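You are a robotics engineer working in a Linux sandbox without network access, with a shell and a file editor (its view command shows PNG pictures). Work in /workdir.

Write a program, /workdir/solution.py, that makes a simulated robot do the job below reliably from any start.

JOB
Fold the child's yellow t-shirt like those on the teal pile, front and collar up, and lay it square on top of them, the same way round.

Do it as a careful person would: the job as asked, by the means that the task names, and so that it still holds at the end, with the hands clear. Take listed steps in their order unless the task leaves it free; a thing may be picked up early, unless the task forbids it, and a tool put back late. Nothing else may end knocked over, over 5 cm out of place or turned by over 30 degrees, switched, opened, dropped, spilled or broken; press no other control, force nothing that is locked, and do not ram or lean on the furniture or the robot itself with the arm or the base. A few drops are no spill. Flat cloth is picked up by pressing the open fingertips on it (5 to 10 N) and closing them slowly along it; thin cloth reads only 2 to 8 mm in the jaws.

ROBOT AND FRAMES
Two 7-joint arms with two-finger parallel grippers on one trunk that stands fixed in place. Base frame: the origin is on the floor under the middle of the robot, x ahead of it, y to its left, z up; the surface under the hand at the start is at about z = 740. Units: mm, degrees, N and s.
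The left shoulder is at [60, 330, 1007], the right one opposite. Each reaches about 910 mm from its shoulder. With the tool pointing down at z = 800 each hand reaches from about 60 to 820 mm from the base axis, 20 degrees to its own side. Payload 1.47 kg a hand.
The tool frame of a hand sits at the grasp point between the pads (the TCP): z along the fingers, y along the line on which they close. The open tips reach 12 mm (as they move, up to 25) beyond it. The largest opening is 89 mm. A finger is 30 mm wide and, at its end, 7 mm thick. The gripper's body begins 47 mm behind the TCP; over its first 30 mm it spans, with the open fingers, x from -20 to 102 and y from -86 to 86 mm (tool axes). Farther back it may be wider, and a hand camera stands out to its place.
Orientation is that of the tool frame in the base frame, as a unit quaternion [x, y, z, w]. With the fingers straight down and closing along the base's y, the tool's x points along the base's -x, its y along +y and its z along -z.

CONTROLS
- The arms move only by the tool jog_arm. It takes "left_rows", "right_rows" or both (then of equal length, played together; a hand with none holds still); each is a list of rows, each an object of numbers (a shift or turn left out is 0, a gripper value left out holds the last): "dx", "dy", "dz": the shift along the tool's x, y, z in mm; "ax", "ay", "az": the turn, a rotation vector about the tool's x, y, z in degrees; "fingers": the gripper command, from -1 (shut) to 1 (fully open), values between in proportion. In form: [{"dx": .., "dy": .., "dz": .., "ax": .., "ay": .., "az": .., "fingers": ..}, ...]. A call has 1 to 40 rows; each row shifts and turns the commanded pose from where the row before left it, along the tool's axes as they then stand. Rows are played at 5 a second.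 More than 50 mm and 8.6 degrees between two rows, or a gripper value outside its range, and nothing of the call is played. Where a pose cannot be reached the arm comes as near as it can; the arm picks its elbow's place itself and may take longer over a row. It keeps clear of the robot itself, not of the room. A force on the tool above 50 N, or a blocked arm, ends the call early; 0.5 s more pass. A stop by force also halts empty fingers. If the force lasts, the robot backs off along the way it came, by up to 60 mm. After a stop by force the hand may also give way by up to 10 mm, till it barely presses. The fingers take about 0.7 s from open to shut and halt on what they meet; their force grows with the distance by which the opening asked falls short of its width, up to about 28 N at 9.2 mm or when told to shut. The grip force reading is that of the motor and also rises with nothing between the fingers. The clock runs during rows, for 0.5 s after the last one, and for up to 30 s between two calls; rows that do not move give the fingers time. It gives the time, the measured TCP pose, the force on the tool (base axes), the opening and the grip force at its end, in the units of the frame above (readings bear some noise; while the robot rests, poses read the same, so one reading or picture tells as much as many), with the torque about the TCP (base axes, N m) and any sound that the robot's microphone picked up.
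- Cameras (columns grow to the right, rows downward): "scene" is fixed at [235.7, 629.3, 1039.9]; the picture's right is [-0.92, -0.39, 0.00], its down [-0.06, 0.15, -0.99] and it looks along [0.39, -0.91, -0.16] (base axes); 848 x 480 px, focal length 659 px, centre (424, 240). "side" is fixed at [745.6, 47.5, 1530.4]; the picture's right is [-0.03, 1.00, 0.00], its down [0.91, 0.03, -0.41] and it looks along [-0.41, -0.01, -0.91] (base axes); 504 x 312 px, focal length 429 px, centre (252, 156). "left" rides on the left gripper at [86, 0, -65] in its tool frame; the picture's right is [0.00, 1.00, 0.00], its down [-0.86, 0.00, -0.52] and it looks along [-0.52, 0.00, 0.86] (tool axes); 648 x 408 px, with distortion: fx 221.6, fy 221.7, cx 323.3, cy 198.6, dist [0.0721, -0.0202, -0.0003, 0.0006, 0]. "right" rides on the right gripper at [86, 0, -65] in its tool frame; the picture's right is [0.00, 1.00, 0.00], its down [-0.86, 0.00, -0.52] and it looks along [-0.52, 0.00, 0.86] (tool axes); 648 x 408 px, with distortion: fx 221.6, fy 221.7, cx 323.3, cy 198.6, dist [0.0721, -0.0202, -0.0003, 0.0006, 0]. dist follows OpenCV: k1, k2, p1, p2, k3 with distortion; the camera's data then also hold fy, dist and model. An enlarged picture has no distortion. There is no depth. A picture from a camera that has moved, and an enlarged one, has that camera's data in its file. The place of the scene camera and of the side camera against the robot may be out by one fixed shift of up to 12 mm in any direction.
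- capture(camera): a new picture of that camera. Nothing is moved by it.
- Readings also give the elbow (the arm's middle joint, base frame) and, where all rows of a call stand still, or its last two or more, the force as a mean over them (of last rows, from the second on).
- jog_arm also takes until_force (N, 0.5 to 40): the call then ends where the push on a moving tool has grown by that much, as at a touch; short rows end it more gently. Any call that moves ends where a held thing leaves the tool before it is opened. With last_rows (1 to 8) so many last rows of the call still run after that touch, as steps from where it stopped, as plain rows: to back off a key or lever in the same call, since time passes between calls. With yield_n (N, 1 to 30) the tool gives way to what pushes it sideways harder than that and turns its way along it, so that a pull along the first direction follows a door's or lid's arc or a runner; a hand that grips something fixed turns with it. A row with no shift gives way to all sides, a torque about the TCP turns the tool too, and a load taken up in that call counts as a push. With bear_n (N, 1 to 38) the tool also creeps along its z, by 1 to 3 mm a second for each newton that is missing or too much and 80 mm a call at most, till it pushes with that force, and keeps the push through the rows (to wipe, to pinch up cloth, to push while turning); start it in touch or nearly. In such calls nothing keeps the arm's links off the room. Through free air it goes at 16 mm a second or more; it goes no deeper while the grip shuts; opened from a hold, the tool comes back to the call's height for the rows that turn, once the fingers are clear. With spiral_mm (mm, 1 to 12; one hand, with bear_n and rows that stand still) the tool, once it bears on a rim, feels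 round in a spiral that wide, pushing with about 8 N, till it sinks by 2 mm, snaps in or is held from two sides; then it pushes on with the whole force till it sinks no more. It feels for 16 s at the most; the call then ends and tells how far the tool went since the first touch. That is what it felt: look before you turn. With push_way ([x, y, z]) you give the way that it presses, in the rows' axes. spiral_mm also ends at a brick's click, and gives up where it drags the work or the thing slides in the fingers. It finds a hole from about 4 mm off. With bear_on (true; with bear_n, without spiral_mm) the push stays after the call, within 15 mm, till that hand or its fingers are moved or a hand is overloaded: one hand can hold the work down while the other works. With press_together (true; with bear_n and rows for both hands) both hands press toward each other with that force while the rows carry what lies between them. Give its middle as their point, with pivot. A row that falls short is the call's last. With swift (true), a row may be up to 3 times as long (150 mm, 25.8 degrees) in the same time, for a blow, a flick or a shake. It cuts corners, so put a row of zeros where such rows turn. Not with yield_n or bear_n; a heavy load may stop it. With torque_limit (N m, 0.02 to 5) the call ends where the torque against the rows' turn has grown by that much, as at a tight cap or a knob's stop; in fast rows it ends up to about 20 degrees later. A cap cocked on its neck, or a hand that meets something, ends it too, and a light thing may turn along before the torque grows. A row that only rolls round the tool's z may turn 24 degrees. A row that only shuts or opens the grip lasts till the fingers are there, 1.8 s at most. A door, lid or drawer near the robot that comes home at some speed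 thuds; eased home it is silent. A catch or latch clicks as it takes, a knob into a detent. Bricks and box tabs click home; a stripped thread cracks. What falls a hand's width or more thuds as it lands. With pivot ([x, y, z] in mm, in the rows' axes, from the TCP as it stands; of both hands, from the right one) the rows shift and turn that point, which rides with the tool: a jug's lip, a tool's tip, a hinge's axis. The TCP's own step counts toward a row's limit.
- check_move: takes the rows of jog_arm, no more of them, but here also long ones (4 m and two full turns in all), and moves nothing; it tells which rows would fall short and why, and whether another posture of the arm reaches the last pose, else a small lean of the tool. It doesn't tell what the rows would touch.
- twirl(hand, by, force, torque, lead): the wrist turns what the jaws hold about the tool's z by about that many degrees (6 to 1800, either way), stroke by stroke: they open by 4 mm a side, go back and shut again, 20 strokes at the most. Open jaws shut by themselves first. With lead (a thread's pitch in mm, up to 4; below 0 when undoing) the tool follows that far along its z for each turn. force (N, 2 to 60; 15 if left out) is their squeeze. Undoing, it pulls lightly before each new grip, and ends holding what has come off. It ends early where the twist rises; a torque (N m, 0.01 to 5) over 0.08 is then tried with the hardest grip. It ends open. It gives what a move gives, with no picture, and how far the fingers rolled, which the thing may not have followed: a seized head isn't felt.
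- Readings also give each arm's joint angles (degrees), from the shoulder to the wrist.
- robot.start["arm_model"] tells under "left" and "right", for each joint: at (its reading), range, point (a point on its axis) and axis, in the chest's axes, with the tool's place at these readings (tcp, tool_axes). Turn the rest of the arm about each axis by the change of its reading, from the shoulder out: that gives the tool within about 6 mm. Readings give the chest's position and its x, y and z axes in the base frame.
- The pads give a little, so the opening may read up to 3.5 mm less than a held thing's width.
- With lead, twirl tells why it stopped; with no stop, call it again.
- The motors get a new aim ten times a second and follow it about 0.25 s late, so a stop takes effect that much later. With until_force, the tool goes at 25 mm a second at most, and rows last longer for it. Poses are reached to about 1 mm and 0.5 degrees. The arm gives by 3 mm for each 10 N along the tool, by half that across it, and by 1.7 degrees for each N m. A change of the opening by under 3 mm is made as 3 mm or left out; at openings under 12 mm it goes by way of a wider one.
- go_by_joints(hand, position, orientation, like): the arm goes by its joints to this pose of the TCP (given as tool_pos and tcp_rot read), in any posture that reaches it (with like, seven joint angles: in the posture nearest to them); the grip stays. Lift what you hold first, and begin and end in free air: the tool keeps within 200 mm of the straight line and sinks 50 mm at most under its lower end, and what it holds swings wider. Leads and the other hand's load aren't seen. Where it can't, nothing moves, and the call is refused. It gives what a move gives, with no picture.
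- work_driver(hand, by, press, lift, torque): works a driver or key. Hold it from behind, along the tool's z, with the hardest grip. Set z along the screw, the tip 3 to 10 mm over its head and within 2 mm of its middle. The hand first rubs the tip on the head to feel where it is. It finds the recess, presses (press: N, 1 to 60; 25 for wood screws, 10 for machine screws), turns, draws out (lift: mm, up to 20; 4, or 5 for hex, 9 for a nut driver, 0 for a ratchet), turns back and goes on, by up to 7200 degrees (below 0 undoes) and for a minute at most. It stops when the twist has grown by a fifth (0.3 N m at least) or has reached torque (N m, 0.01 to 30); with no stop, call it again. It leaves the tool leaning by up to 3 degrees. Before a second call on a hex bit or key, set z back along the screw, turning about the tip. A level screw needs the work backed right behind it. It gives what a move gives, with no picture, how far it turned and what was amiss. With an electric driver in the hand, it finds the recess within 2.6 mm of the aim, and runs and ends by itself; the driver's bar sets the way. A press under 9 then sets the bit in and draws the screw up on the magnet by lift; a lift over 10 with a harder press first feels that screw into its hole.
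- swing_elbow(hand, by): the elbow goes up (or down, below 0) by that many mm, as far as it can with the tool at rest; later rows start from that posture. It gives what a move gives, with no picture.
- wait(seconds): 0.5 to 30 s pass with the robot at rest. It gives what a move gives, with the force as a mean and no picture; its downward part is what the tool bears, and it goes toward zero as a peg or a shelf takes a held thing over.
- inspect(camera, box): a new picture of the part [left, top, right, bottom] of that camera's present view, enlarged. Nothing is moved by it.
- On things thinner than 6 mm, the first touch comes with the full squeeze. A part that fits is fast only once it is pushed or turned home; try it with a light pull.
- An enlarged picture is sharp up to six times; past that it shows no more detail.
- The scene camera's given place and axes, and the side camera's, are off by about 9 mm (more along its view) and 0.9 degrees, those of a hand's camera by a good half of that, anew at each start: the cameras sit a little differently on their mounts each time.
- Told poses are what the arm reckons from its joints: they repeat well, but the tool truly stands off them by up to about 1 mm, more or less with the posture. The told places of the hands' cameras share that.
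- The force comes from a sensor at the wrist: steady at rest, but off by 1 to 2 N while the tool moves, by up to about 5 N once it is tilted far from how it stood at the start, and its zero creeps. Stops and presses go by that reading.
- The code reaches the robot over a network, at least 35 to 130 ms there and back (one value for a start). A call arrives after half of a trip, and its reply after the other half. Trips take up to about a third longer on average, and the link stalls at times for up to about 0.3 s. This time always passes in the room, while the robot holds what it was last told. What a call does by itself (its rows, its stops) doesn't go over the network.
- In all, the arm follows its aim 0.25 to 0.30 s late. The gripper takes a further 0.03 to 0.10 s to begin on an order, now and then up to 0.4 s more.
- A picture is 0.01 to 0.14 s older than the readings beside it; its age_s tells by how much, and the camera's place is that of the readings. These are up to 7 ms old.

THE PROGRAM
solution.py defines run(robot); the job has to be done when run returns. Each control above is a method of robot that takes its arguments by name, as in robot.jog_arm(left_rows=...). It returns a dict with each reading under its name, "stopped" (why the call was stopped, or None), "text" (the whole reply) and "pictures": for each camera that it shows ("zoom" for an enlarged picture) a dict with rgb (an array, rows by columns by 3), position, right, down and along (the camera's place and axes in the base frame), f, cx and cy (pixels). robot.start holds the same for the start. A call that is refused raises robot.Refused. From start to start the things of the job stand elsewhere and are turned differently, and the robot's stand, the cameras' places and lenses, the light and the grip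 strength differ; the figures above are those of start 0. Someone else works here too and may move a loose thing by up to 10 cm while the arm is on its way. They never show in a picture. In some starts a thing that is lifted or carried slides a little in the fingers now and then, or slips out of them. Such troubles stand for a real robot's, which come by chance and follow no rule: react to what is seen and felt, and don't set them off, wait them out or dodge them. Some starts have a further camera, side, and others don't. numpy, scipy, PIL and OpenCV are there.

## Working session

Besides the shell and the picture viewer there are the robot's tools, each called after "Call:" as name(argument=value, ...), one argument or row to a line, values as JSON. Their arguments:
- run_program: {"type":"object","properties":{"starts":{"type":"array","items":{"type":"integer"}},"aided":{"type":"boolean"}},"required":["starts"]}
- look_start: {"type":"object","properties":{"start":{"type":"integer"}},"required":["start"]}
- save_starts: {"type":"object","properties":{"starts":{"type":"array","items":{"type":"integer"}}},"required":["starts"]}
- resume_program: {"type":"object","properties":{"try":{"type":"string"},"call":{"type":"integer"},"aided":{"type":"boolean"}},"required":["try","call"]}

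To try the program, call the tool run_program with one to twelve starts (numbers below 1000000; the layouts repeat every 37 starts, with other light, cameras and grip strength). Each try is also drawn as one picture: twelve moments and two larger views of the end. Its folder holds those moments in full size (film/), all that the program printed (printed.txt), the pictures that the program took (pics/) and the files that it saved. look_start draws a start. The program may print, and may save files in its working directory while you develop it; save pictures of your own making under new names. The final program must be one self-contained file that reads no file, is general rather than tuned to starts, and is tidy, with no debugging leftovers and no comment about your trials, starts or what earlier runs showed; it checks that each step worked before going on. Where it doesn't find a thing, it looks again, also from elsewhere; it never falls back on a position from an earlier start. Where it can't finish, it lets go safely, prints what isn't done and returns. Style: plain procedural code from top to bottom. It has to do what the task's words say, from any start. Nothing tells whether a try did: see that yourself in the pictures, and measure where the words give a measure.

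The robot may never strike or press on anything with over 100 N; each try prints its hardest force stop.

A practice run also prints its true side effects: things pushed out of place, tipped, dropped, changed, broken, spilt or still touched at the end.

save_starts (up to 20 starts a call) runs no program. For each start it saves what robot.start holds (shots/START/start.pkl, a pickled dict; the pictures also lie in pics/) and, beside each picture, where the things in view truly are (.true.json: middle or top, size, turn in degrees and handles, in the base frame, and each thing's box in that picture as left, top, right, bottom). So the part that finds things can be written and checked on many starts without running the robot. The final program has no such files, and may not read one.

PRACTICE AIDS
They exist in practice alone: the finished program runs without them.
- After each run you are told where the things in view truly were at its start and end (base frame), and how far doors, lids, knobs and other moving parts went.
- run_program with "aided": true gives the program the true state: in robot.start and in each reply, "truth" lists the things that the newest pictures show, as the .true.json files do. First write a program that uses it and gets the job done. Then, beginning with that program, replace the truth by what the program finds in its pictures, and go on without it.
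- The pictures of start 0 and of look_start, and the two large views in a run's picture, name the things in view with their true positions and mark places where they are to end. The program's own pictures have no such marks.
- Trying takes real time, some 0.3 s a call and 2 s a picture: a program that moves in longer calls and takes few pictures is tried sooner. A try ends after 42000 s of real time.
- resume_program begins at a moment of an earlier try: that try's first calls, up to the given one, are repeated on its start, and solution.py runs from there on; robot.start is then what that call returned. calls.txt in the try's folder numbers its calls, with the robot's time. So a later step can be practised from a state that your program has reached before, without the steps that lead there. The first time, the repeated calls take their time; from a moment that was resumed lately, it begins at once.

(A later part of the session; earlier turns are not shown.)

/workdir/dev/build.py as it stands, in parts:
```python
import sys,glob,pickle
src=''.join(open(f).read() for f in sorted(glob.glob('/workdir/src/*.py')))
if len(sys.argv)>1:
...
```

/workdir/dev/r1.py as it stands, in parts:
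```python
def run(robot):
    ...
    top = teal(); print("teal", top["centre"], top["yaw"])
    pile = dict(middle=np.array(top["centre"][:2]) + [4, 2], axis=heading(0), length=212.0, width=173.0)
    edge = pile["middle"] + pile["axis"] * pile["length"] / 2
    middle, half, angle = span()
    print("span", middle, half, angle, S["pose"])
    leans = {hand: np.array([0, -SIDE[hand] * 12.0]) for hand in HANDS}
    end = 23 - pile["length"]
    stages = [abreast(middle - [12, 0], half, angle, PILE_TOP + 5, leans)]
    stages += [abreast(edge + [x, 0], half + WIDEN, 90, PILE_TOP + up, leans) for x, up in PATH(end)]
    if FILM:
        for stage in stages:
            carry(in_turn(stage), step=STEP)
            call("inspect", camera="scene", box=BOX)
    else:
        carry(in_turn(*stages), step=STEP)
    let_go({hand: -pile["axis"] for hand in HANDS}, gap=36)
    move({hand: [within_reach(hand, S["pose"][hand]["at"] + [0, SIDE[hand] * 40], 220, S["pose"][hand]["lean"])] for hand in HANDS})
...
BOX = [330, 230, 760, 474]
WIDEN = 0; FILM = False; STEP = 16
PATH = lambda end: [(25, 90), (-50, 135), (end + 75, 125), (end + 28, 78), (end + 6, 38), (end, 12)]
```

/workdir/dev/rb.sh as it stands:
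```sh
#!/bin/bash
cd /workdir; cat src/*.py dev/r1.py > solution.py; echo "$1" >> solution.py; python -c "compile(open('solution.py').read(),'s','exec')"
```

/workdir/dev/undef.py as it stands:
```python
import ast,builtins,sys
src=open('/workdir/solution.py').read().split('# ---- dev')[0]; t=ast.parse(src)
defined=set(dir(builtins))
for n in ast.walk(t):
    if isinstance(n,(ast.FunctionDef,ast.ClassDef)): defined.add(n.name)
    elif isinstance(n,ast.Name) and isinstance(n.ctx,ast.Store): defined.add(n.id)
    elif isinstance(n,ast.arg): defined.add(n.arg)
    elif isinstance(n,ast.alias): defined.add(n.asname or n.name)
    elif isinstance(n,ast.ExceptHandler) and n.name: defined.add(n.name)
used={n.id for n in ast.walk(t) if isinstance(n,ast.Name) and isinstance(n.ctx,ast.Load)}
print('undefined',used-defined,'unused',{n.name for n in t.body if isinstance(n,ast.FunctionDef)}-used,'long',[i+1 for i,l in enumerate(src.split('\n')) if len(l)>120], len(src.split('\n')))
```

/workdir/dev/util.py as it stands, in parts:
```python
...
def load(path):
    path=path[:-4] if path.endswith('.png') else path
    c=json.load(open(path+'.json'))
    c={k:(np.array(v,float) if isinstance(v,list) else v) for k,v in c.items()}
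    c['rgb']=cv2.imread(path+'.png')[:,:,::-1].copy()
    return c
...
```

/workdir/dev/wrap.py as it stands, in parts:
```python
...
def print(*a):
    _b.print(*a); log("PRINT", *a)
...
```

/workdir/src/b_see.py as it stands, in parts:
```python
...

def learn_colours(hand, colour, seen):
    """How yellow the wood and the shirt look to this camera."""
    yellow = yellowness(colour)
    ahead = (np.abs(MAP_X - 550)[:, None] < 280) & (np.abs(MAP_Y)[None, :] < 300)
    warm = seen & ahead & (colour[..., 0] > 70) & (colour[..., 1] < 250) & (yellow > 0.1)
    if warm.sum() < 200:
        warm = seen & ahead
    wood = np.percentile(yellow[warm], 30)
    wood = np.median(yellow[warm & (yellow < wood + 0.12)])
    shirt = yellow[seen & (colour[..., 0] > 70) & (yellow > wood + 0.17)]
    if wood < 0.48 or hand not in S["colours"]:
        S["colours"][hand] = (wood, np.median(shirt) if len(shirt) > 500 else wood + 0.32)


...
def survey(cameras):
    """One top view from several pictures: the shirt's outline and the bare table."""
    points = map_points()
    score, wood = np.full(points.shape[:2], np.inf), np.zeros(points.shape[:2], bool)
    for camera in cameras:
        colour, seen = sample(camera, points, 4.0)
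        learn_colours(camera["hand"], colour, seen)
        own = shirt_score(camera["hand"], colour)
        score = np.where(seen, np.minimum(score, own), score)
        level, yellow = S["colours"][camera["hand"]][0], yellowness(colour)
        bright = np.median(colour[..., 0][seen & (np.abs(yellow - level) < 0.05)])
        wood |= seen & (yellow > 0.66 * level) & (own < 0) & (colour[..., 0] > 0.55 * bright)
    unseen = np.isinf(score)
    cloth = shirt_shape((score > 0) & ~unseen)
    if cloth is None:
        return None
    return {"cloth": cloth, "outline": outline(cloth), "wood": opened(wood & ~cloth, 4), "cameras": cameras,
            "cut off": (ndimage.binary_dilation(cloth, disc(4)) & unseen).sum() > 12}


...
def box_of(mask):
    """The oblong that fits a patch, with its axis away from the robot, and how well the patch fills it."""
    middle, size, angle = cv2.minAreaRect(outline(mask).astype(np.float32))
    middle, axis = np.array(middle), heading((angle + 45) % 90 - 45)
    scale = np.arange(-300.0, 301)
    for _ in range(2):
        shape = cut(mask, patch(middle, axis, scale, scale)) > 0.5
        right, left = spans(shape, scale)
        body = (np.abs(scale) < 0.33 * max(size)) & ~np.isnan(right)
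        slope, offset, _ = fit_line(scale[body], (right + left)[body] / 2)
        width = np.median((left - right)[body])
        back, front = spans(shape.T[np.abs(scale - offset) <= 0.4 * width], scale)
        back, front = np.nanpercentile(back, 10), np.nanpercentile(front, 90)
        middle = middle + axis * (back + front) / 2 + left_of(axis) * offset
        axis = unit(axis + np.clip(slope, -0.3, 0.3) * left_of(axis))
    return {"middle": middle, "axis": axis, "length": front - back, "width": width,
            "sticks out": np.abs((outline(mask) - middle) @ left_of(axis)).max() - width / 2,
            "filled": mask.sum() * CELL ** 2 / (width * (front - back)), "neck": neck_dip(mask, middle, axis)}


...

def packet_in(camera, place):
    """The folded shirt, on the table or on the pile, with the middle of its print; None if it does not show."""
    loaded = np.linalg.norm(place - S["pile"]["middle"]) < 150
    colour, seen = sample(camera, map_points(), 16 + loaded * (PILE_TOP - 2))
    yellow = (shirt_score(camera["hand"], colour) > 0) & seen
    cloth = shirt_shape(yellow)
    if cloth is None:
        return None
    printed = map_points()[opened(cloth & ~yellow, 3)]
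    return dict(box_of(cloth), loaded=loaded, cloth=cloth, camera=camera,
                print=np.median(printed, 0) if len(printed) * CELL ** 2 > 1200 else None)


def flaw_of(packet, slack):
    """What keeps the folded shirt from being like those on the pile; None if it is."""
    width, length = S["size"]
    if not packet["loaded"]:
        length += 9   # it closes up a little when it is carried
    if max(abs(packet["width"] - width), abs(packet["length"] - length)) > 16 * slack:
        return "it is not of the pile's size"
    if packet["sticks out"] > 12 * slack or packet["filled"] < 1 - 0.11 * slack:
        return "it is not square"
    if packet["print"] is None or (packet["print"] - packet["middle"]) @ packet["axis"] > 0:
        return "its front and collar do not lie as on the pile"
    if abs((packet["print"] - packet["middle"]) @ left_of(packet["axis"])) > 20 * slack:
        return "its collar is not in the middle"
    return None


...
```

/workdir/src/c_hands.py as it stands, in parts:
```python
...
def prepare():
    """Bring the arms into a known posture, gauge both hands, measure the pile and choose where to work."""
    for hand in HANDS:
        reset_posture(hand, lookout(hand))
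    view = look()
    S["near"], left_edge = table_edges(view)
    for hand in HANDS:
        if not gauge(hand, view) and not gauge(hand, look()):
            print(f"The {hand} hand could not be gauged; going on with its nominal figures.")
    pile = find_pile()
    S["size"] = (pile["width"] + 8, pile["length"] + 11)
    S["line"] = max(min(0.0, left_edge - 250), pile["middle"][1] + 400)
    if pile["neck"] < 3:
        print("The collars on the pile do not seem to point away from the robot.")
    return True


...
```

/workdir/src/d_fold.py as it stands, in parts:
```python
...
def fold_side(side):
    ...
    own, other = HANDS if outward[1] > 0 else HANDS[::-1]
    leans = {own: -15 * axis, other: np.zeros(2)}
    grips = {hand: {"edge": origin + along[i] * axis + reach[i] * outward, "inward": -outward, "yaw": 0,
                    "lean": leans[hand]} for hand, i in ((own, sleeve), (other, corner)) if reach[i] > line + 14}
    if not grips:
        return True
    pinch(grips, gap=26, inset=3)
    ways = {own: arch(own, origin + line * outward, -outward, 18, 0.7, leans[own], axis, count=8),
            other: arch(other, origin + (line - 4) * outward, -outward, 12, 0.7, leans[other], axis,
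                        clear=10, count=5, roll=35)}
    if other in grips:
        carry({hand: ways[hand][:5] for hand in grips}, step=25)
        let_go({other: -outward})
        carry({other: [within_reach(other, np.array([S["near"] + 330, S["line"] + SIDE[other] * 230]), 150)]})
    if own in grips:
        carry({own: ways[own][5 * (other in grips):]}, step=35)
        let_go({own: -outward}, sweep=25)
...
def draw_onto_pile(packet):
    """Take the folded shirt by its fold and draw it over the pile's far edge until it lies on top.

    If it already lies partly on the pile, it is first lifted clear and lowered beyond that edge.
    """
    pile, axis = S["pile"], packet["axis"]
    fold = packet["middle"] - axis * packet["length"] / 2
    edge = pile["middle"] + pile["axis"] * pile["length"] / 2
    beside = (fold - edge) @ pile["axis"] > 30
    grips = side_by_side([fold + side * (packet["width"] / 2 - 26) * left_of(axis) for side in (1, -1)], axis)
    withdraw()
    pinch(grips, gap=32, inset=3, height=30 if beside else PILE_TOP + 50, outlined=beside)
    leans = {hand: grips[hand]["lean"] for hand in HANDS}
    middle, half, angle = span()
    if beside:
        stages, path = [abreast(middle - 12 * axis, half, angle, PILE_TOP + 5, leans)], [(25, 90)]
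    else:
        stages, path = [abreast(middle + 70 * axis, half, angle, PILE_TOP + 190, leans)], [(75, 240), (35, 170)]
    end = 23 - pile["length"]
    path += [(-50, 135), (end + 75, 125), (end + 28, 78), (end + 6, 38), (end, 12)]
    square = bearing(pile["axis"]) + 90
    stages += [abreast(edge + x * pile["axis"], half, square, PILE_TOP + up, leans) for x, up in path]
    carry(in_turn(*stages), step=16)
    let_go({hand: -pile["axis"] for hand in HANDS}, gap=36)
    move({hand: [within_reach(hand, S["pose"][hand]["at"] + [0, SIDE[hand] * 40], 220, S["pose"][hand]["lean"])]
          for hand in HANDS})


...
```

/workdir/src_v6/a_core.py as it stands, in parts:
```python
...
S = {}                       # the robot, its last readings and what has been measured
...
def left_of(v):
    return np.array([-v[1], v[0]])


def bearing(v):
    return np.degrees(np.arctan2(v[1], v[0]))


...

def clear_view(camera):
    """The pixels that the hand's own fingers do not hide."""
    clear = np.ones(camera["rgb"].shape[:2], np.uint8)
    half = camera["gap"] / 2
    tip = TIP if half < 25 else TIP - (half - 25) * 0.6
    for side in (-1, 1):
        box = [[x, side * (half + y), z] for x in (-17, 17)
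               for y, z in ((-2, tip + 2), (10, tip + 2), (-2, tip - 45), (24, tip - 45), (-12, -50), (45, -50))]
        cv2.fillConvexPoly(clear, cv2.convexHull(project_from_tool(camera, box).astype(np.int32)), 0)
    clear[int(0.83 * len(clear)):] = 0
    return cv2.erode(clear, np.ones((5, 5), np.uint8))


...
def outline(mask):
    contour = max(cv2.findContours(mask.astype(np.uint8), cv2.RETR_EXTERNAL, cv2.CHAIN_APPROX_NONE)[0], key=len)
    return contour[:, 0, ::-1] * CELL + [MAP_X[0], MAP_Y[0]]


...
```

View /workdir/view/a.png

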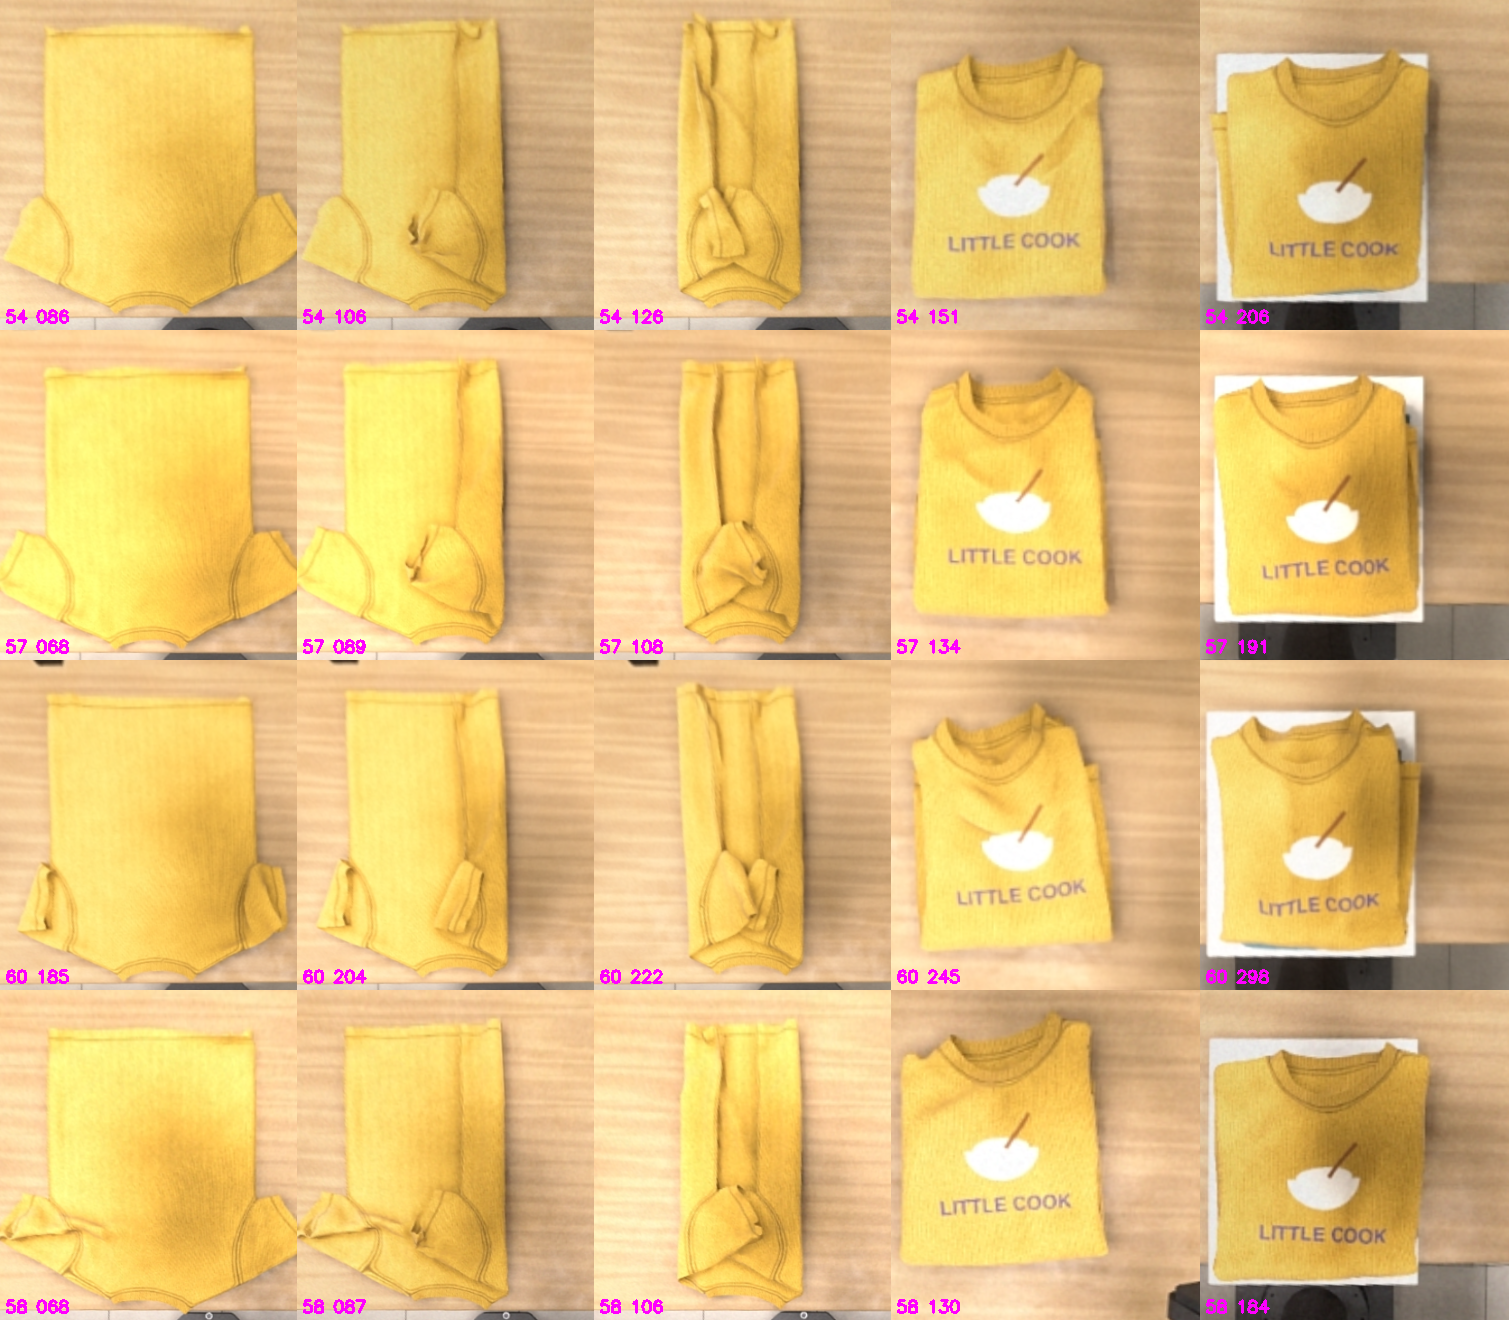

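```bash
cd /workdir && sed -i 's/half + WIDEN, 90, PILE_TOP + up/half + WIDEN, ANGLE or angle, PILE_TOP + up/; s/^WIDEN = 0;/ANGLE = 90; WIDEN = 0;/' dev/r1.py && dev/rb.sh "ANGLE=None" && tail -5 solution.py && cat dev/rview.py
```

```text
BOX = [330, 230, 760, 474]
ANGLE = 90; WIDEN = 0; FILM = False; STEP = 16
PATH = lambda end: [(25, 90), (-50, 135), (end + 75, 125), (end + 28, 78), (end + 6, 38), (end, 12)]
ANGLE=None
# rview.py RUNDIR... : zooms (if FILM) and last top view, with sizes
import sys,glob,json,os;sys.path.insert(0,'/workdir/dev')
from skew import *
ims=[];labs=[]
for d in sys.argv[1:]:
    d=glob.glob(f'/workdir/runs/{d}_start*')[0]
    z=sorted(glob.glob(d+'/pics/*zoom*.png'))
    for f in (z if os.environ.get('FILM') else z[-1:] if os.environ.get('Z') else []): ims.append(cv2.imread(f)[...,::-1]); labs.append(f[-12:])
    cam=util.load(sorted(glob.glob(d+'/pics/*_right.png'))[-1]); p=cam['position'][:2]+[0,-35]
    im=util.ortho(cam,p[0]-170,p[0]+170,p[1]-170,p[1]+170,798,1); m=mask(im)
    (_,_),(w,h),an=cv2.minAreaRect(np.argwhere(m)[:,::-1].astype('f4'))
    r2,a2,b2=edges(m); wd=b2-a2
    print(d[-12:],'box %d x %d fold %d hem %d sh %d'%(max(w,h),min(w,h),np.median(wd[-70:-25]),np.median(wd[-170:-130]),np.median(wd[-200:-185])))
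    ims.append(im); labs.append(d[-11:])
util.sheet(ims,'/workdir/view/a.png',int(os.environ.get('N',3)),int(os.environ.get('H',300)),labs)
```

Call:
resume_program(
  try="021_start54",
  call=162,
  aided=true,
)

```text
start 54: the program ran to its end; ended at 352 s after 11 calls; force stops 0; side effects: linen board was pushed out of place; picture: runs/024_start54/film.png
truly, at the start (base frame, mm): yellow t-shirt middle [518.0, -64.0, 772.0], its own corners (two of the hem, then the upper outer ends) [[597.0, -59.0, 741.0], [525.0, -68.0, 741.0], [469.0, 34.0, 741.0], [573.0, -141.0, 741.0]], the middle of its top edge [434.0, -42.0, 745.0], 20% lying open; folded teal t-shirt middle [466.0, -485.0, 779.0], turned -89.0 degrees; folded teal t-shirt middle [476.0, -480.0, 758.0], turned -91.0 degrees; linen board middle [471.0, -480.0, 744.0], turned -90.0 degrees
truly, at the end (base frame, mm): yellow t-shirt middle [365.0, 6.0, 803.0], its own corners (two of the hem, then the upper outer ends) [[434.0, 71.0, 799.0], [452.0, 1.0, 798.0], [408.0, 48.0, 814.0], [349.0, 45.0, 802.0]], the middle of its top edge [478.0, -11.0, 789.0], 28% lying open; folded teal t-shirt middle [363.0, -7.0, 779.0], turned -89.0 degrees; folded teal t-shirt middle [373.0, -3.0, 758.0], turned -92.0 degrees; linen board middle [368.0, -2.0, 744.0], turned -90.0 degrees
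teal [363.0, -7.0, 779.0] -89.0
span [5.64975101e+02 5.01856415e-01] 57.09973979812402 93.2356412020098 {'left': {'at': array([561.75224459,  57.51057048]), 'up': np.float64(11.739003015171761), 'yaw': np.float64(270.4072177564201), 'lean': array([  0.12410393, -12.08963693]), 'gap': 0.0}, 'right': {'at': array([568.19795792, -56.50685766]), 'up': np.float64(11.239741228469484), 'yaw': np.float64(-269.18499554163367), 'lean': array([-4.85088947e-03,  1.20985803e+01]), 'gap': 0.0}}
{'name': 'yellow t-shirt', 'centre': [365.0, 6.0, 803.0], 'corners': [[259.0, 84.0, 811.0], [273.0, -86.0, 802.0], [478.0, -95.0, 798.0], [467.0, 94.0, 798.0]], 'top_z': 829.0, 'own_corners': [[434.0, 71.0, 799.0], [452.0, 1.0, 798.0], [408.0, 48.0, 814.0], [349.0, 45.0, 802.0]], 'lies_open': 0.28, 'neck': [478.0, -11.0, 789.0]}
{'name': 'folded teal t-shirt', 'centre': [363.0, -7.0, 779.0], 'size': [189.0, 229.0, 21.0], 'yaw': -89.0, 'tilt': 0, 'foot_top_z': [769.0, 790.0]}
{'name': 'folded teal t-shirt', 'centre': [373.0, -3.0, 758.0], 'size': [189.0, 229.0, 21.0], 'yaw': -92.0, 'tilt': 0, 'foot_top_z': [746.0, 770.0]}
{'name': 'linen board', 'centre': [368.0, -2.0, 744.0], 'size': [230.0, 270.0, 8.0], 'yaw': -90.0, 'tilt': 0, 'foot_top_z': [740.0, 748.0]}
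```

```bash
cd /workdir && rm -f view/*.png && ls runs | grep -E '^02[2-4]' && H=400 python dev/rview.py 022 023 024
```

```text
022_start54
023_start54
024_start54
/022_start54 box 228 x 212 fold 182 hem 201 sh 192
/023_start54 box 206 x 194 fold 180 hem 187 sh 175
/024_start54 box 228 x 205 fold 182 hem 197 sh 191
```

View /workdir/view/a.png

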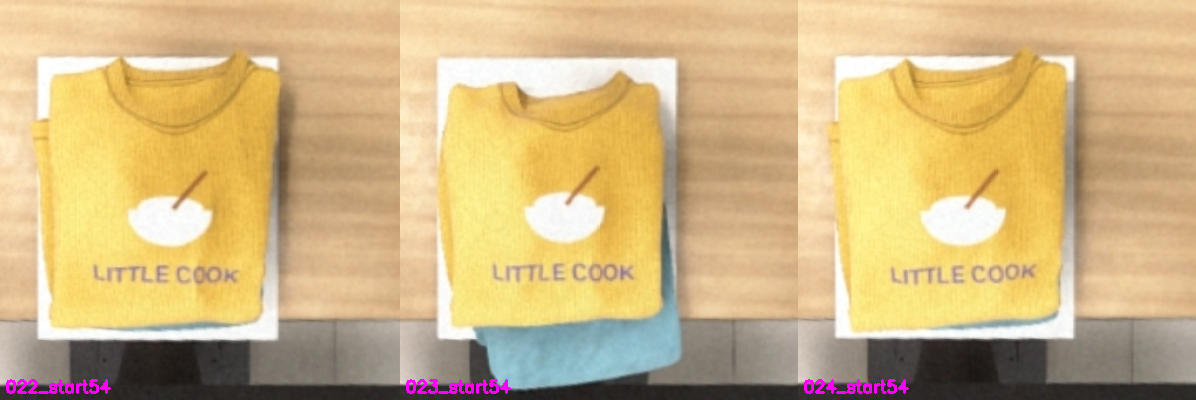

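```bash
cd /workdir && cat dev/ed.py && python - <<'E'
import re
def sub(f,a,b):
    s=open(f).read(); assert s.count(a)==1,(f,a,s.count(a)); open(f,'w').write(s.replace(a,b))
sub('src/c_hands.py','S["size"] = (pile["width"] + 8, pile["length"] + 11)','S["size"] = (pile["width"] + 3, pile["length"] + 11)')
sub('src/d_fold.py','origin + (line - 4) * outward','origin + (line - 6) * outward')
sub('src/d_fold.py','(packet["width"] / 2 - 26)','(packet["width"] / 2 - 23)')
sub('src/d_fold.py','square = bearing(pile["axis"]) + 90','square = bearing(pile["axis"]) + np.clip(angle - bearing(axis), 86, 94)')
sub('src/b_see.py','''    return {"middle": middle, "axis": axis, "length": front - back, "width": width,
            "sticks out": np.abs((outline(mask) - middle) @ left_of(axis)).max() - width / 2,
''','''    aside = (outline(mask) - middle) @ left_of(axis)
    return {"middle": middle, "axis": axis, "length": front - back, "width": width,
            "widest": np.ptp(aside), "sticks out": np.abs(aside).max() - width / 2,
''')
sub('src/b_see.py','''    if packet["sticks out"] > 12 * slack or packet["filled"] < 1 - 0.11 * slack:
''','''    if packet["sticks out"] > 12 * slack or packet["widest"] > width + 21 * slack or packet["filled"] < 1 - 0.11 * slack:
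''')
E
awk 'length>120{print FILENAME": "FNR": "length}' src/*.py; sed -n 1,60p dev/pk.py; sed -n 1,50p dev/dry.py
```

```text
import re
def sub(f,a,b,n=1):
    p='/workdir/src/'+f if '/' not in f else f; s=open(p).read()
    assert s.count(a)>=1,(f,a)
    assert n!=1 or s.count(a)==1,('many',a)
    open(p,'w').write(s.replace(a,b))
def fn(f,name,new):
    p='/workdir/src/'+f; s=open(p).read()
    m=re.search(r'^def '+name+r'\(.*?(?=^\S|\Z)',s[s.index('def '+name+'('):].replace('def '+name+'(','def '+name+'(',1),re.S|re.M) 
    a=s.index('def '+name+'('); b=a+4
    m=re.search(r'^(def |class |# ---)',s[b:],re.M)
    b=b+m.start() if m else len(s)
    new=new.strip('\n')
    open(p,'w').write(s[:a]+(new+('\n\n\n' if m else '\n') if new else '')+s[b:])
src/b_see.py: 133: 121
import sys;sys.path.insert(0,'/workdir/dev')
import util,looks,numpy as np,cv2,re,glob
run=sys.argv[1]; ims=[];labs=[]
ds=[f'/workdir/runs/{run}_start{s}' for s in sys.argv[2:]] or sorted(glob.glob(f'/workdir/runs/{run}_start*'),key=lambda d:int(d.split('start')[1]))
for d in ds:
    L=looks.shots(d); txt=open(d+'/log.txt').read()
    D=[f for l,f in L if 'dev_pictures' in l]
    if len(D)<9: continue
    def crop(f,P,r):
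        c=util.load(f); u=util.project(c,np.array(P,float)); k=int(r*c['f']/np.linalg.norm(P-c['position'])); im=np.pad(c['rgb'],((600,600),(600,600),(0,0)))
        u=np.clip(u,-300,900).astype(int)+600
        return cv2.resize(im[u[1]-k:u[1]+k,u[0]-k:u[0]+k],(260,260),interpolation=cv2.INTER_CUBIC)
    k=[float(x) for x in re.findall(r'packet \{middle: \[(\S+) (\S+)\]',txt)[-1]]
    p=[float(x) for x in re.findall(r'pile \{middle: \[(\S+) (\S+)\]',txt)[-1]]
    A=[f for l,f in L if 'view_from_above' in l]; V=[f for l,f in L if 'view_of_pile' in l]
    ims+=[util.ortho(util.load(A[0]),k[0]-170,k[0]+170,k[1]-170,k[1]+170,758,1.3),crop(D[0],np.array([*k,760]),170),crop(D[3],np.array([p[0]+100,p[1],800]),190),crop(D[6],np.array([*p,790]),170)]
    ims.append(util.ortho(util.load(V[2]),p[0]-170,p[0]+170,p[1]-170,p[1]+170,805,1.3))
    labs+=[d.split('start')[1],'','','','']
util.sheet(ims,'/workdir/view/a.png',5,260,labs)
# kinematic dry run with a fake robot, to catch exceptions and wrist-range trouble
import sys,numpy as np
g={}; exec(open('/workdir/solution.py').read(),g)
S=g['S']
from scipy.spatial.transform import Rotation as R
for near in (196,298):
    S.update(near=near,line=0.,table=dict(left=740.,right=740.),pose={h:None for h in g['HANDS']})
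    for h in g['HANDS']: S['pose'][h]=dict(g['lookout'](h),at=np.array([near+200,g['SIDE'][h]*245.]),yaw=g['SIDE'][h]*180.)
    for a in [((near+235,0),215,45,380),((near+235,80),205,0,330),((near+235,-60),205,0,7),((near+550,0),240,90,335),((near+540,0),240,90,400),((near+340,-270),65,90,320)]:
        w=g['abreast'](np.array(a[0],float),*a[1:]); print(near,a,{h:(w[h]['lean'].round(),round(w[h]['yaw'])) for h in w})
```

```bash
cd /workdir && python - <<'E'
import sys;sys.path.insert(0,'dev')
from ed import sub
sub('b_see.py','''    if packet["sticks out"] > 12 * slack or packet["widest"] > width + 21 * slack or packet["filled"] < 1 - 0.11 * slack:
        return "it is not square"
''','''    if packet["sticks out"] > 12 * slack or packet["widest"] > width + 21 * slack:
        return "something sticks out at its side"
    if packet["filled"] < 1 - 0.11 * slack:
        return "it is not square"
''')
E
python dev/build.py && cat dev/util.py | head -40
cat > dev/pm.py <<'E'
# the program's own measures of pile, packet on table and packet on pile, from saved pictures: pm.py RUN
import sys,glob,json,os,re;sys.path.insert(0,'/workdir/dev')
import util,numpy as np,cv2
g={}; exec(''.join(open(f).read() for f in sorted(glob.glob('/workdir/src/*.py'))),g); S=g['S']
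g['clear_view']=lambda c:np.vstack([np.ones((250,648),np.uint8),np.zeros((158,648),np.uint8)]) if 0 else np.ones((408,648),np.uint8)
def cam(f):
    c=util.load(f); c['hand']='right'; return c
for d in sorted(glob.glob(f'/workdir/runs/{sys.argv[1]}_start*'),key=lambda d:int(d.split('start')[1])):
    S.clear(); S.update(table=dict(right=740.),colours={})
    fs=sorted(glob.glob(d+'/pics/*_right.png'))[1:]; J=[json.load(open(f[:-3]+'json')) for f in fs]
    kind=''.join('A' if j['right'][0]>0.95 and j['position'][2]>1100 and j['along'][1]<-.1 else 'L' if j['position'][2]>1200 else 'p' for j in J)
    c=cam(fs[kind.index('A')]); S['pile']=P=g['pile_in'](c,c['position'][:2]+[0,-35])
    out='%s pile %.0fx%.0f'%(d.split('start')[1],P['length'],P['width'])
    for m in re.finditer(r'p+L*(L)(A+)',kind):
        if m.start()<6: continue
        c=cam(fs[m.start(1)]); g['learn_colours']('right',*g['sample'](c,g['map_points'](),4.))
        c=cam(fs[m.start(2)]); place=c['position'][:2]+[0,-35]
        loaded=place[0]<J[0]['position'][0]+250 and 0
        res=[]
        S['pile']['middle']=place if m.end()==len(kind) else np.array([0.,-900])
        k=g['packet_in'](c,place)
        if k: out+=' | %s L%.0f W%.0f widest %.0f out %.0f fill %.2f'%('pile' if k['loaded'] else 'table',k['length'],k['width'],k['widest'],k['sticks out'],k['filled'])
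    print(out)
E
python dev/pm.py 021
```

```text
import json,glob,os,numpy as np,cv2
def load(path):
    path=path[:-4] if path.endswith('.png') else path
    c=json.load(open(path+'.json'))
    c={k:(np.array(v,float) if isinstance(v,list) else v) for k,v in c.items()}
    c['rgb']=cv2.imread(path+'.png')[:,:,::-1].copy()
    return c
def project(c,P):
    d=np.asarray(P,float)-c['position']
    z=d@c['along']; x=d@c['right']/z; y=d@c['down']/z
    if c.get('dist') is not None:
        k1,k2,p1,p2,k3=c['dist']; r2=x*x+y*y; s=1+k1*r2+k2*r2*r2+k3*r2**3
        x,y=x*s+2*p1*x*y+p2*(r2+2*x*x), y*s+p1*(r2+2*y*y)+2*p2*x*y
    return np.stack([c['cx']+c['f']*x,c['cy']+c.get('fy',c['f'])*y],-1)
def ortho(c,x0,x1,y0,y1,z=745,res=1.0):
    # picture rows = -x (far at top), cols = -y
    xs=np.arange(x1,x0,-res); ys=np.arange(y1,y0,-res)
    X,Y=np.meshgrid(xs,ys,indexing='ij')
    uv=project(c,np.stack([X,Y,np.full_like(X,z)],-1)).astype(np.float32)
    return cv2.remap(c['rgb'],uv[...,0],uv[...,1],cv2.INTER_LINEAR)
def grid(im,x1,y1,res=1.0,step=50):
    im=im.copy()
    for x in range(-1000,1200,step):
        r=int((x1-x)/res)
        if 0<=r<im.shape[0]:
            cv2.line(im,(0,r),(8,r),(255,0,0),1); cv2.putText(im,str(x),(9,r+4),0,0.35,(255,0,0),1)
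            for y in range(-1000,1200,step):
                cv2.circle(im,(int((y1-y)/res),r),1,(0,0,255),-1)
    for y in range(-1000,1200,step):
        r=int((y1-y)/res)
        if 0<=r<im.shape[1]:
            cv2.line(im,(r,0),(r,8),(255,0,0),1); cv2.putText(im,str(y),(r-10,18),0,0.35,(255,0,0),1)
    return im
def sheet(ims,path,cols=3,h=400,labels=None):
    ims=[cv2.resize(np.ascontiguousarray(i),(int(i.shape[1]*h/i.shape[0]),h),interpolation=cv2.INTER_AREA) for i in ims]
    if labels:
        for i,l in zip(ims,labels): cv2.putText(i,str(l),(5,h-8),0,0.55,(255,0,255),2)
    rows=[np.hstack(ims[i:i+cols]) for i in range(0,len(ims),cols)]
    w=max(r.shape[1] for r in rows)
    cv2.imwrite(path,np.vstack([np.pad(r,((0,0),(0,w-r.shape[1]),(0,0))) for r in rows])[:,:,::-1])
52 pile 216x175 | table L240 W177 widest 184 out 6 fill 0.95 | pile L224 W174 widest 179 out 3 fill 0.96
53 pile 212x174 | table L242 W177 widest 187 out 5 fill 0.92 | pile L223 W177 widest 180 out 2 fill 0.94
54 pile 216x175 | table L238 W181 widest 187 out 3 fill 0.96 | pile L221 W189 widest 208 out 11 fill 0.96
55 pile 208x171 | table L229 W173 widest 185 out 8 fill 0.95 | pile L212 W171 widest 177 out 3 fill 0.97
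56 pile 212x171 | table L223 W181 widest 190 out 8 fill 0.94 | pile L214 W185 widest 189 out 3 fill 0.96
57 pile 213x173 | table L235 W181 widest 189 out 5 fill 0.95 | pile L222 W183 widest 190 out 4 fill 0.96
58 pile 214x177 | table L239 W189 widest 199 out 5 fill 0.93 | pile L219 W197 widest 202 out 3 fill 0.95
59 pile 215x177 | table L237 W183 widest 189 out 5 fill 0.95 | pile L225 W179 widest 186 out 4 fill 0.97
60 pile 214x173 | table L228 W185 widest 190 out 3 fill 0.93 | pile L217 W181 widest 200 out 15 fill 0.94
61 pile 211x175 | table L235 W181 widest 188 out 5 fill 0.94 | pile L218 W181 widest 187 out 3 fill 0.97
62 pile 217x177 | table L245 W181 widest 190 out 5 fill 0.96 | pile L236 W184 widest 191 out 4 fill 0.95
63 pile 217x179 | table L230 W181 widest 183 out 1 fill 0.97 | pile L220 W171 widest 186 out 10 fill 0.98
```

```bash
cd /workdir && python - <<'E'
import sys;sys.path.insert(0,'dev')
from ed import sub
sub('b_see.py','packet["sticks out"] > 12 * slack or packet["widest"] > width + 21 * slack','packet["sticks out"] > 10.5 * slack or packet["widest"] > width + 17 * slack')
E
python dev/build.py && python dev/undef.py; awk 'length>120' solution.py | wc -l; diff dev/final_021.py solution.py; cp solution.py dev/final_025.py
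```

```text
undefined set() unused {'run'} long [] 1179
0
401a402
>     aside = (outline(mask) - middle) @ left_of(axis)
403c404
<             "sticks out": np.abs((outline(mask) - middle) @ left_of(axis)).max() - width / 2,
---
>             "widest": np.ptp(aside), "sticks out": np.abs(aside).max() - width / 2,
453c454,456
<     if packet["sticks out"] > 12 * slack or packet["filled"] < 1 - 0.11 * slack:
---
>     if packet["sticks out"] > 10.5 * slack or packet["widest"] > width + 17 * slack:
>         return "something sticks out at its side"
>     if packet["filled"] < 1 - 0.11 * slack:
695c698
<     S["size"] = (pile["width"] + 8, pile["length"] + 11)
---
>     S["size"] = (pile["width"] + 3, pile["length"] + 11)
1007c1010
<             other: arch(other, origin + (line - 4) * outward, -outward, 12, 0.7, leans[other], axis,
---
>             other: arch(other, origin + (line - 6) * outward, -outward, 12, 0.7, leans[other], axis,
1077c1080
<     grips = side_by_side([fold + side * (packet["width"] / 2 - 26) * left_of(axis) for side in (1, -1)], axis)
---
>     grips = side_by_side([fold + side * (packet["width"] / 2 - 23) * left_of(axis) for side in (1, -1)], axis)
1088c1091
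<     square = bearing(pile["axis"]) + 90
---
>     square = bearing(pile["axis"]) + np.clip(angle - bearing(axis), 86, 94)
```

Call:
run_program(
  starts=[64,65,66,67,68,69,70,71,72,73,74,75],
)

```text
start 64: the program ran to its end; ended at 399 s after 195 calls; force stops 0; side effects: none; picture: runs/025_start64/film.png
truly, at the start (base frame, mm): yellow t-shirt middle [518.0, -64.0, 772.0], its own corners (two of the hem, then the upper outer ends) [[597.0, -59.0, 741.0], [525.0, -68.0, 741.0], [469.0, 34.0, 741.0], [573.0, -141.0, 741.0]], the middle of its top edge [434.0, -42.0, 745.0], 20% lying open; folded teal t-shirt middle [466.0, -485.0, 779.0], turned -89.0 degrees; folded teal t-shirt middle [476.0, -480.0, 758.0], turned -91.0 degrees; linen board middle [471.0, -480.0, 744.0], turned -90.0 degrees
truly, at the end (base frame, mm): yellow t-shirt middle [457.0, -478.0, 803.0], its own corners (two of the hem, then the upper outer ends) [[510.0, -461.0, 796.0], [516.0, -506.0, 800.0], [514.0, -428.0, 807.0], [468.0, -432.0, 799.0]], the middle of its top edge [578.0, -481.0, 782.0], 28% lying open
The shirt lies folded on the pile.

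start 65: the program ran to its end; ended at 412 s after 194 calls; force stops 0; side effects: none; picture: runs/025_start65/film.png
truly, at the start (base frame, mm): yellow t-shirt middle [518.0, -64.0, 772.0], its own corners (two of the hem, then the upper outer ends) [[597.0, -59.0, 741.0], [525.0, -68.0, 741.0], [469.0, 34.0, 741.0], [573.0, -141.0, 741.0]], the middle of its top edge [434.0, -42.0, 745.0], 20% lying open; folded teal t-shirt middle [466.0, -485.0, 779.0], turned -89.0 degrees; folded teal t-shirt middle [476.0, -480.0, 758.0], turned -91.0 degrees; linen board middle [471.0, -480.0, 744.0], turned -90.0 degrees
truly, at the end (base frame, mm): yellow t-shirt middle [457.0, -486.0, 803.0], its own corners (two of the hem, then the upper outer ends) [[550.0, -451.0, 799.0], [547.0, -512.0, 799.0], [501.0, -444.0, 808.0], [424.0, -472.0, 795.0]], the middle of its top edge [563.0, -498.0, 792.0], 26% lying open
The shirt lies folded on the pile.

start 66: the program ran to its end; ended at 406 s after 194 calls; force stops 0; side effects: none; picture: runs/025_start66/film.png
truly, at the start (base frame, mm): yellow t-shirt middle [518.0, -64.0, 772.0], its own corners (two of the hem, then the upper outer ends) [[597.0, -59.0, 741.0], [525.0, -68.0, 741.0], [469.0, 34.0, 741.0], [573.0, -141.0, 741.0]], the middle of its top edge [434.0, -42.0, 745.0], 20% lying open; folded teal t-shirt middle [466.0, -485.0, 779.0], turned -89.0 degrees; folded teal t-shirt middle [476.0, -480.0, 758.0], turned -91.0 degrees; linen board middle [471.0, -480.0, 744.0], turned -90.0 degrees
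truly, at the end (base frame, mm): yellow t-shirt middle [452.0, -484.0, 802.0], its own corners (two of the hem, then the upper outer ends) [[526.0, -436.0, 801.0], [544.0, -507.0, 798.0], [487.0, -438.0, 810.0], [480.0, -511.0, 802.0]], the middle of its top edge [565.0, -491.0, 791.0], 28% lying open
The shirt lies folded on the pile.

start 67: the program ran to its end; ended at 372 s after 182 calls; force stops 0; side effects: none; picture: runs/025_start67/film.png
truly, at the start (base frame, mm): yellow t-shirt middle [524.0, -46.0, 772.0], its own corners (two of the hem, then the upper outer ends) [[445.0, -50.0, 741.0], [517.0, -41.0, 741.0], [573.0, -144.0, 741.0], [469.0, 31.0, 741.0]], the middle of its top edge [608.0, -68.0, 745.0], 20% lying open; folded teal t-shirt middle [466.0, -485.0, 779.0], turned -89.0 degrees; folded teal t-shirt middle [476.0, -480.0, 758.0], turned -91.0 degrees; linen board middle [471.0, -480.0, 744.0], turned -90.0 degrees
truly, at the end (base frame, mm): yellow t-shirt middle [454.0, -493.0, 803.0], its own corners (two of the hem, then the upper outer ends) [[521.0, -453.0, 800.0], [526.0, -519.0, 804.0], [478.0, -468.0, 802.0], [494.0, -497.0, 794.0]], the middle of its top edge [562.0, -502.0, 791.0], 27% lying open
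The shirt lies folded on the pile.

start 68: the program ran to its end; ended at 370 s after 181 calls; force stops 0; side effects: none; picture: runs/025_start68/film.png
truly, at the start (base frame, mm): yellow t-shirt middle [524.0, -46.0, 772.0], its own corners (two of the hem, then the upper outer ends) [[445.0, -50.0, 741.0], [517.0, -41.0, 741.0], [573.0, -144.0, 741.0], [469.0, 31.0, 741.0]], the middle of its top edge [608.0, -68.0, 745.0], 20% lying open; folded teal t-shirt middle [466.0, -485.0, 779.0], turned -89.0 degrees; folded teal t-shirt middle [476.0, -480.0, 758.0], turned -91.0 degrees; linen board middle [471.0, -480.0, 744.0], turned -90.0 degrees
truly, at the end (base frame, mm): yellow t-shirt middle [459.0, -485.0, 802.0], its own corners (two of the hem, then the upper outer ends) [[520.0, -461.0, 803.0], [532.0, -507.0, 800.0], [505.0, -429.0, 806.0], [507.0, -539.0, 800.0]], the middle of its top edge [574.0, -478.0, 788.0], 27% lying open
The shirt lies folded on the pile.

start 69: the program ran to its end; ended at 360 s after 181 calls; force stops 0; side effects: none; picture: runs/025_start69/film.png
truly, at the start (base frame, mm): yellow t-shirt middle [524.0, -46.0, 772.0], its own corners (two of the hem, then the upper outer ends) [[445.0, -50.0, 741.0], [517.0, -41.0, 741.0], [573.0, -144.0, 741.0], [469.0, 31.0, 741.0]], the middle of its top edge [608.0, -68.0, 745.0], 20% lying open; folded teal t-shirt middle [466.0, -485.0, 779.0], turned -89.0 degrees; folded teal t-shirt middle [476.0, -480.0, 758.0], turned -91.0 degrees; linen board middle [471.0, -480.0, 744.0], turned -90.0 degrees
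truly, at the end (base frame, mm): yellow t-shirt middle [450.0, -488.0, 804.0], its own corners (two of the hem, then the upper outer ends) [[539.0, -473.0, 807.0], [538.0, -522.0, 799.0], [489.0, -452.0, 805.0], [461.0, -500.0, 798.0]], the middle of its top edge [557.0, -485.0, 792.0], 26% lying open
The shirt lies folded on the pile.

start 70: the program ran to its end; ended at 418 s after 195 calls; force stops 0; side effects: none; picture: runs/025_start70/film.png
truly, at the start (base frame, mm): yellow t-shirt middle [518.0, -64.0, 772.0], its own corners (two of the hem, then the upper outer ends) [[597.0, -59.0, 741.0], [525.0, -68.0, 741.0], [469.0, 34.0, 741.0], [573.0, -141.0, 741.0]], the middle of its top edge [434.0, -42.0, 745.0], 20% lying open; folded teal t-shirt middle [466.0, -485.0, 779.0], turned -89.0 degrees; folded teal t-shirt middle [476.0, -480.0, 758.0], turned -91.0 degrees; linen board middle [471.0, -480.0, 744.0], turned -90.0 degrees
truly, at the end (base frame, mm): yellow t-shirt middle [454.0, -486.0, 804.0], its own corners (two of the hem, then the upper outer ends) [[546.0, -461.0, 799.0], [521.0, -513.0, 799.0], [488.0, -441.0, 815.0], [439.0, -464.0, 800.0]], the middle of its top edge [562.0, -489.0, 791.0], 27% lying open
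The shirt lies folded on the pile.

start 71: the program ran to its end; ended at 377 s after 182 calls; force stops 0; side effects: none; picture: runs/025_start71/film.png
truly, at the start (base frame, mm): yellow t-shirt middle [524.0, -46.0, 772.0], its own corners (two of the hem, then the upper outer ends) [[445.0, -50.0, 741.0], [517.0, -41.0, 741.0], [573.0, -144.0, 741.0], [469.0, 31.0, 741.0]], the middle of its top edge [608.0, -68.0, 745.0], 20% lying open; folded teal t-shirt middle [466.0, -485.0, 779.0], turned -89.0 degrees; folded teal t-shirt middle [476.0, -480.0, 758.0], turned -91.0 degrees; linen board middle [471.0, -480.0, 744.0], turned -90.0 degrees
truly, at the end (base frame, mm): yellow t-shirt middle [457.0, -478.0, 803.0], its own corners (two of the hem, then the upper outer ends) [[533.0, -446.0, 797.0], [549.0, -491.0, 802.0], [472.0, -432.0, 810.0], [485.0, -482.0, 794.0]], the middle of its top edge [563.0, -486.0, 791.0], 26% lying open
The shirt lies folded on the pile.

start 72: the program ran to its end; ended at 379 s after 181 calls; force stops 0; side effects: none; picture: runs/025_start72/film.png
truly, at the start (base frame, mm): yellow t-shirt middle [524.0, -46.0, 772.0], its own corners (two of the hem, then the upper outer ends) [[445.0, -50.0, 741.0], [517.0, -41.0, 741.0], [573.0, -144.0, 741.0], [469.0, 31.0, 741.0]], the middle of its top edge [608.0, -68.0, 745.0], 20% lying open; folded teal t-shirt middle [466.0, -485.0, 779.0], turned -89.0 degrees; folded teal t-shirt middle [476.0, -480.0, 758.0], turned -91.0 degrees; linen board middle [471.0, -480.0, 744.0], turned -90.0 degrees
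truly, at the end (base frame, mm): yellow t-shirt middle [448.0, -488.0, 804.0], its own corners (two of the hem, then the upper outer ends) [[519.0, -473.0, 799.0], [507.0, -527.0, 800.0], [488.0, -445.0, 818.0], [470.0, -490.0, 795.0]], the middle of its top edge [562.0, -481.0, 791.0], 25% lying open
The shirt lies folded on the pile.

start 73: the program ran to its end; ended at 402 s after 194 calls; force stops 0; side effects: none; picture: runs/025_start73/film.png
truly, at the start (base frame, mm): yellow t-shirt middle [518.0, -64.0, 772.0], its own corners (two of the hem, then the upper outer ends) [[597.0, -59.0, 741.0], [525.0, -68.0, 741.0], [469.0, 34.0, 741.0], [573.0, -141.0, 741.0]], the middle of its top edge [434.0, -42.0, 745.0], 20% lying open; folded teal t-shirt middle [466.0, -485.0, 779.0], turned -89.0 degrees; folded teal t-shirt middle [476.0, -480.0, 758.0], turned -91.0 degrees; linen board middle [471.0, -480.0, 744.0], turned -90.0 degrees
truly, at the end (base frame, mm): yellow t-shirt middle [453.0, -482.0, 804.0], its own corners (two of the hem, then the upper outer ends) [[529.0, -460.0, 803.0], [534.0, -491.0, 802.0], [485.0, -439.0, 813.0], [485.0, -511.0, 803.0]], the middle of its top edge [562.0, -486.0, 791.0], 26% lying open
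The shirt lies folded on the pile.

start 74: the program ran to its end; ended at 357 s after 184 calls; force stops 0; side effects: none; picture: runs/025_start74/film.png
truly, at the start (base frame, mm): yellow t-shirt middle [474.0, 54.0, 772.0], its own corners (two of the hem, then the upper outer ends) [[395.0, 50.0, 741.0], [467.0, 59.0, 741.0], [523.0, -44.0, 741.0], [419.0, 131.0, 741.0]], the middle of its top edge [558.0, 32.0, 745.0], 20% lying open; folded teal t-shirt middle [416.0, -385.0, 779.0], turned -89.0 degrees; folded teal t-shirt middle [426.0, -381.0, 758.0], turned -91.0 degrees; linen board middle [421.0, -380.0, 744.0], turned -90.0 degrees
truly, at the end (base frame, mm): yellow t-shirt middle [408.0, -388.0, 804.0], its own corners (two of the hem, then the upper outer ends) [[465.0, -367.0, 801.0], [476.0, -418.0, 808.0], [440.0, -370.0, 821.0], [439.0, -366.0, 798.0]], the middle of its top edge [524.0, -395.0, 788.0], 27% lying open
The shirt lies folded on the pile.

start 75: the program ran to its end; ended at 368 s after 183 calls; force stops 0; side effects: none; picture: runs/025_start75/film.png
truly, at the start (base frame, mm): yellow t-shirt middle [474.0, 4.0, 772.0], its own corners (two of the hem, then the upper outer ends) [[395.0, 0.0, 741.0], [467.0, 9.0, 741.0], [523.0, -94.0, 741.0], [419.0, 81.0, 741.0]], the middle of its top edge [558.0, -18.0, 745.0], 20% lying open; folded teal t-shirt middle [410.0, -438.0, 779.0], turned -88.0 degrees; folded teal t-shirt middle [420.0, -434.0, 758.0], turned -91.0 degrees; linen board middle [415.0, -434.0, 744.0], turned -90.0 degrees
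truly, at the end (base frame, mm): yellow t-shirt middle [394.0, -441.0, 804.0], its own corners (two of the hem, then the upper outer ends) [[477.0, -424.0, 801.0], [469.0, -469.0, 800.0], [424.0, -399.0, 821.0], [429.0, -486.0, 800.0]], the middle of its top edge [506.0, -446.0, 791.0], 26% lying open
The shirt lies folded on the pile.
```

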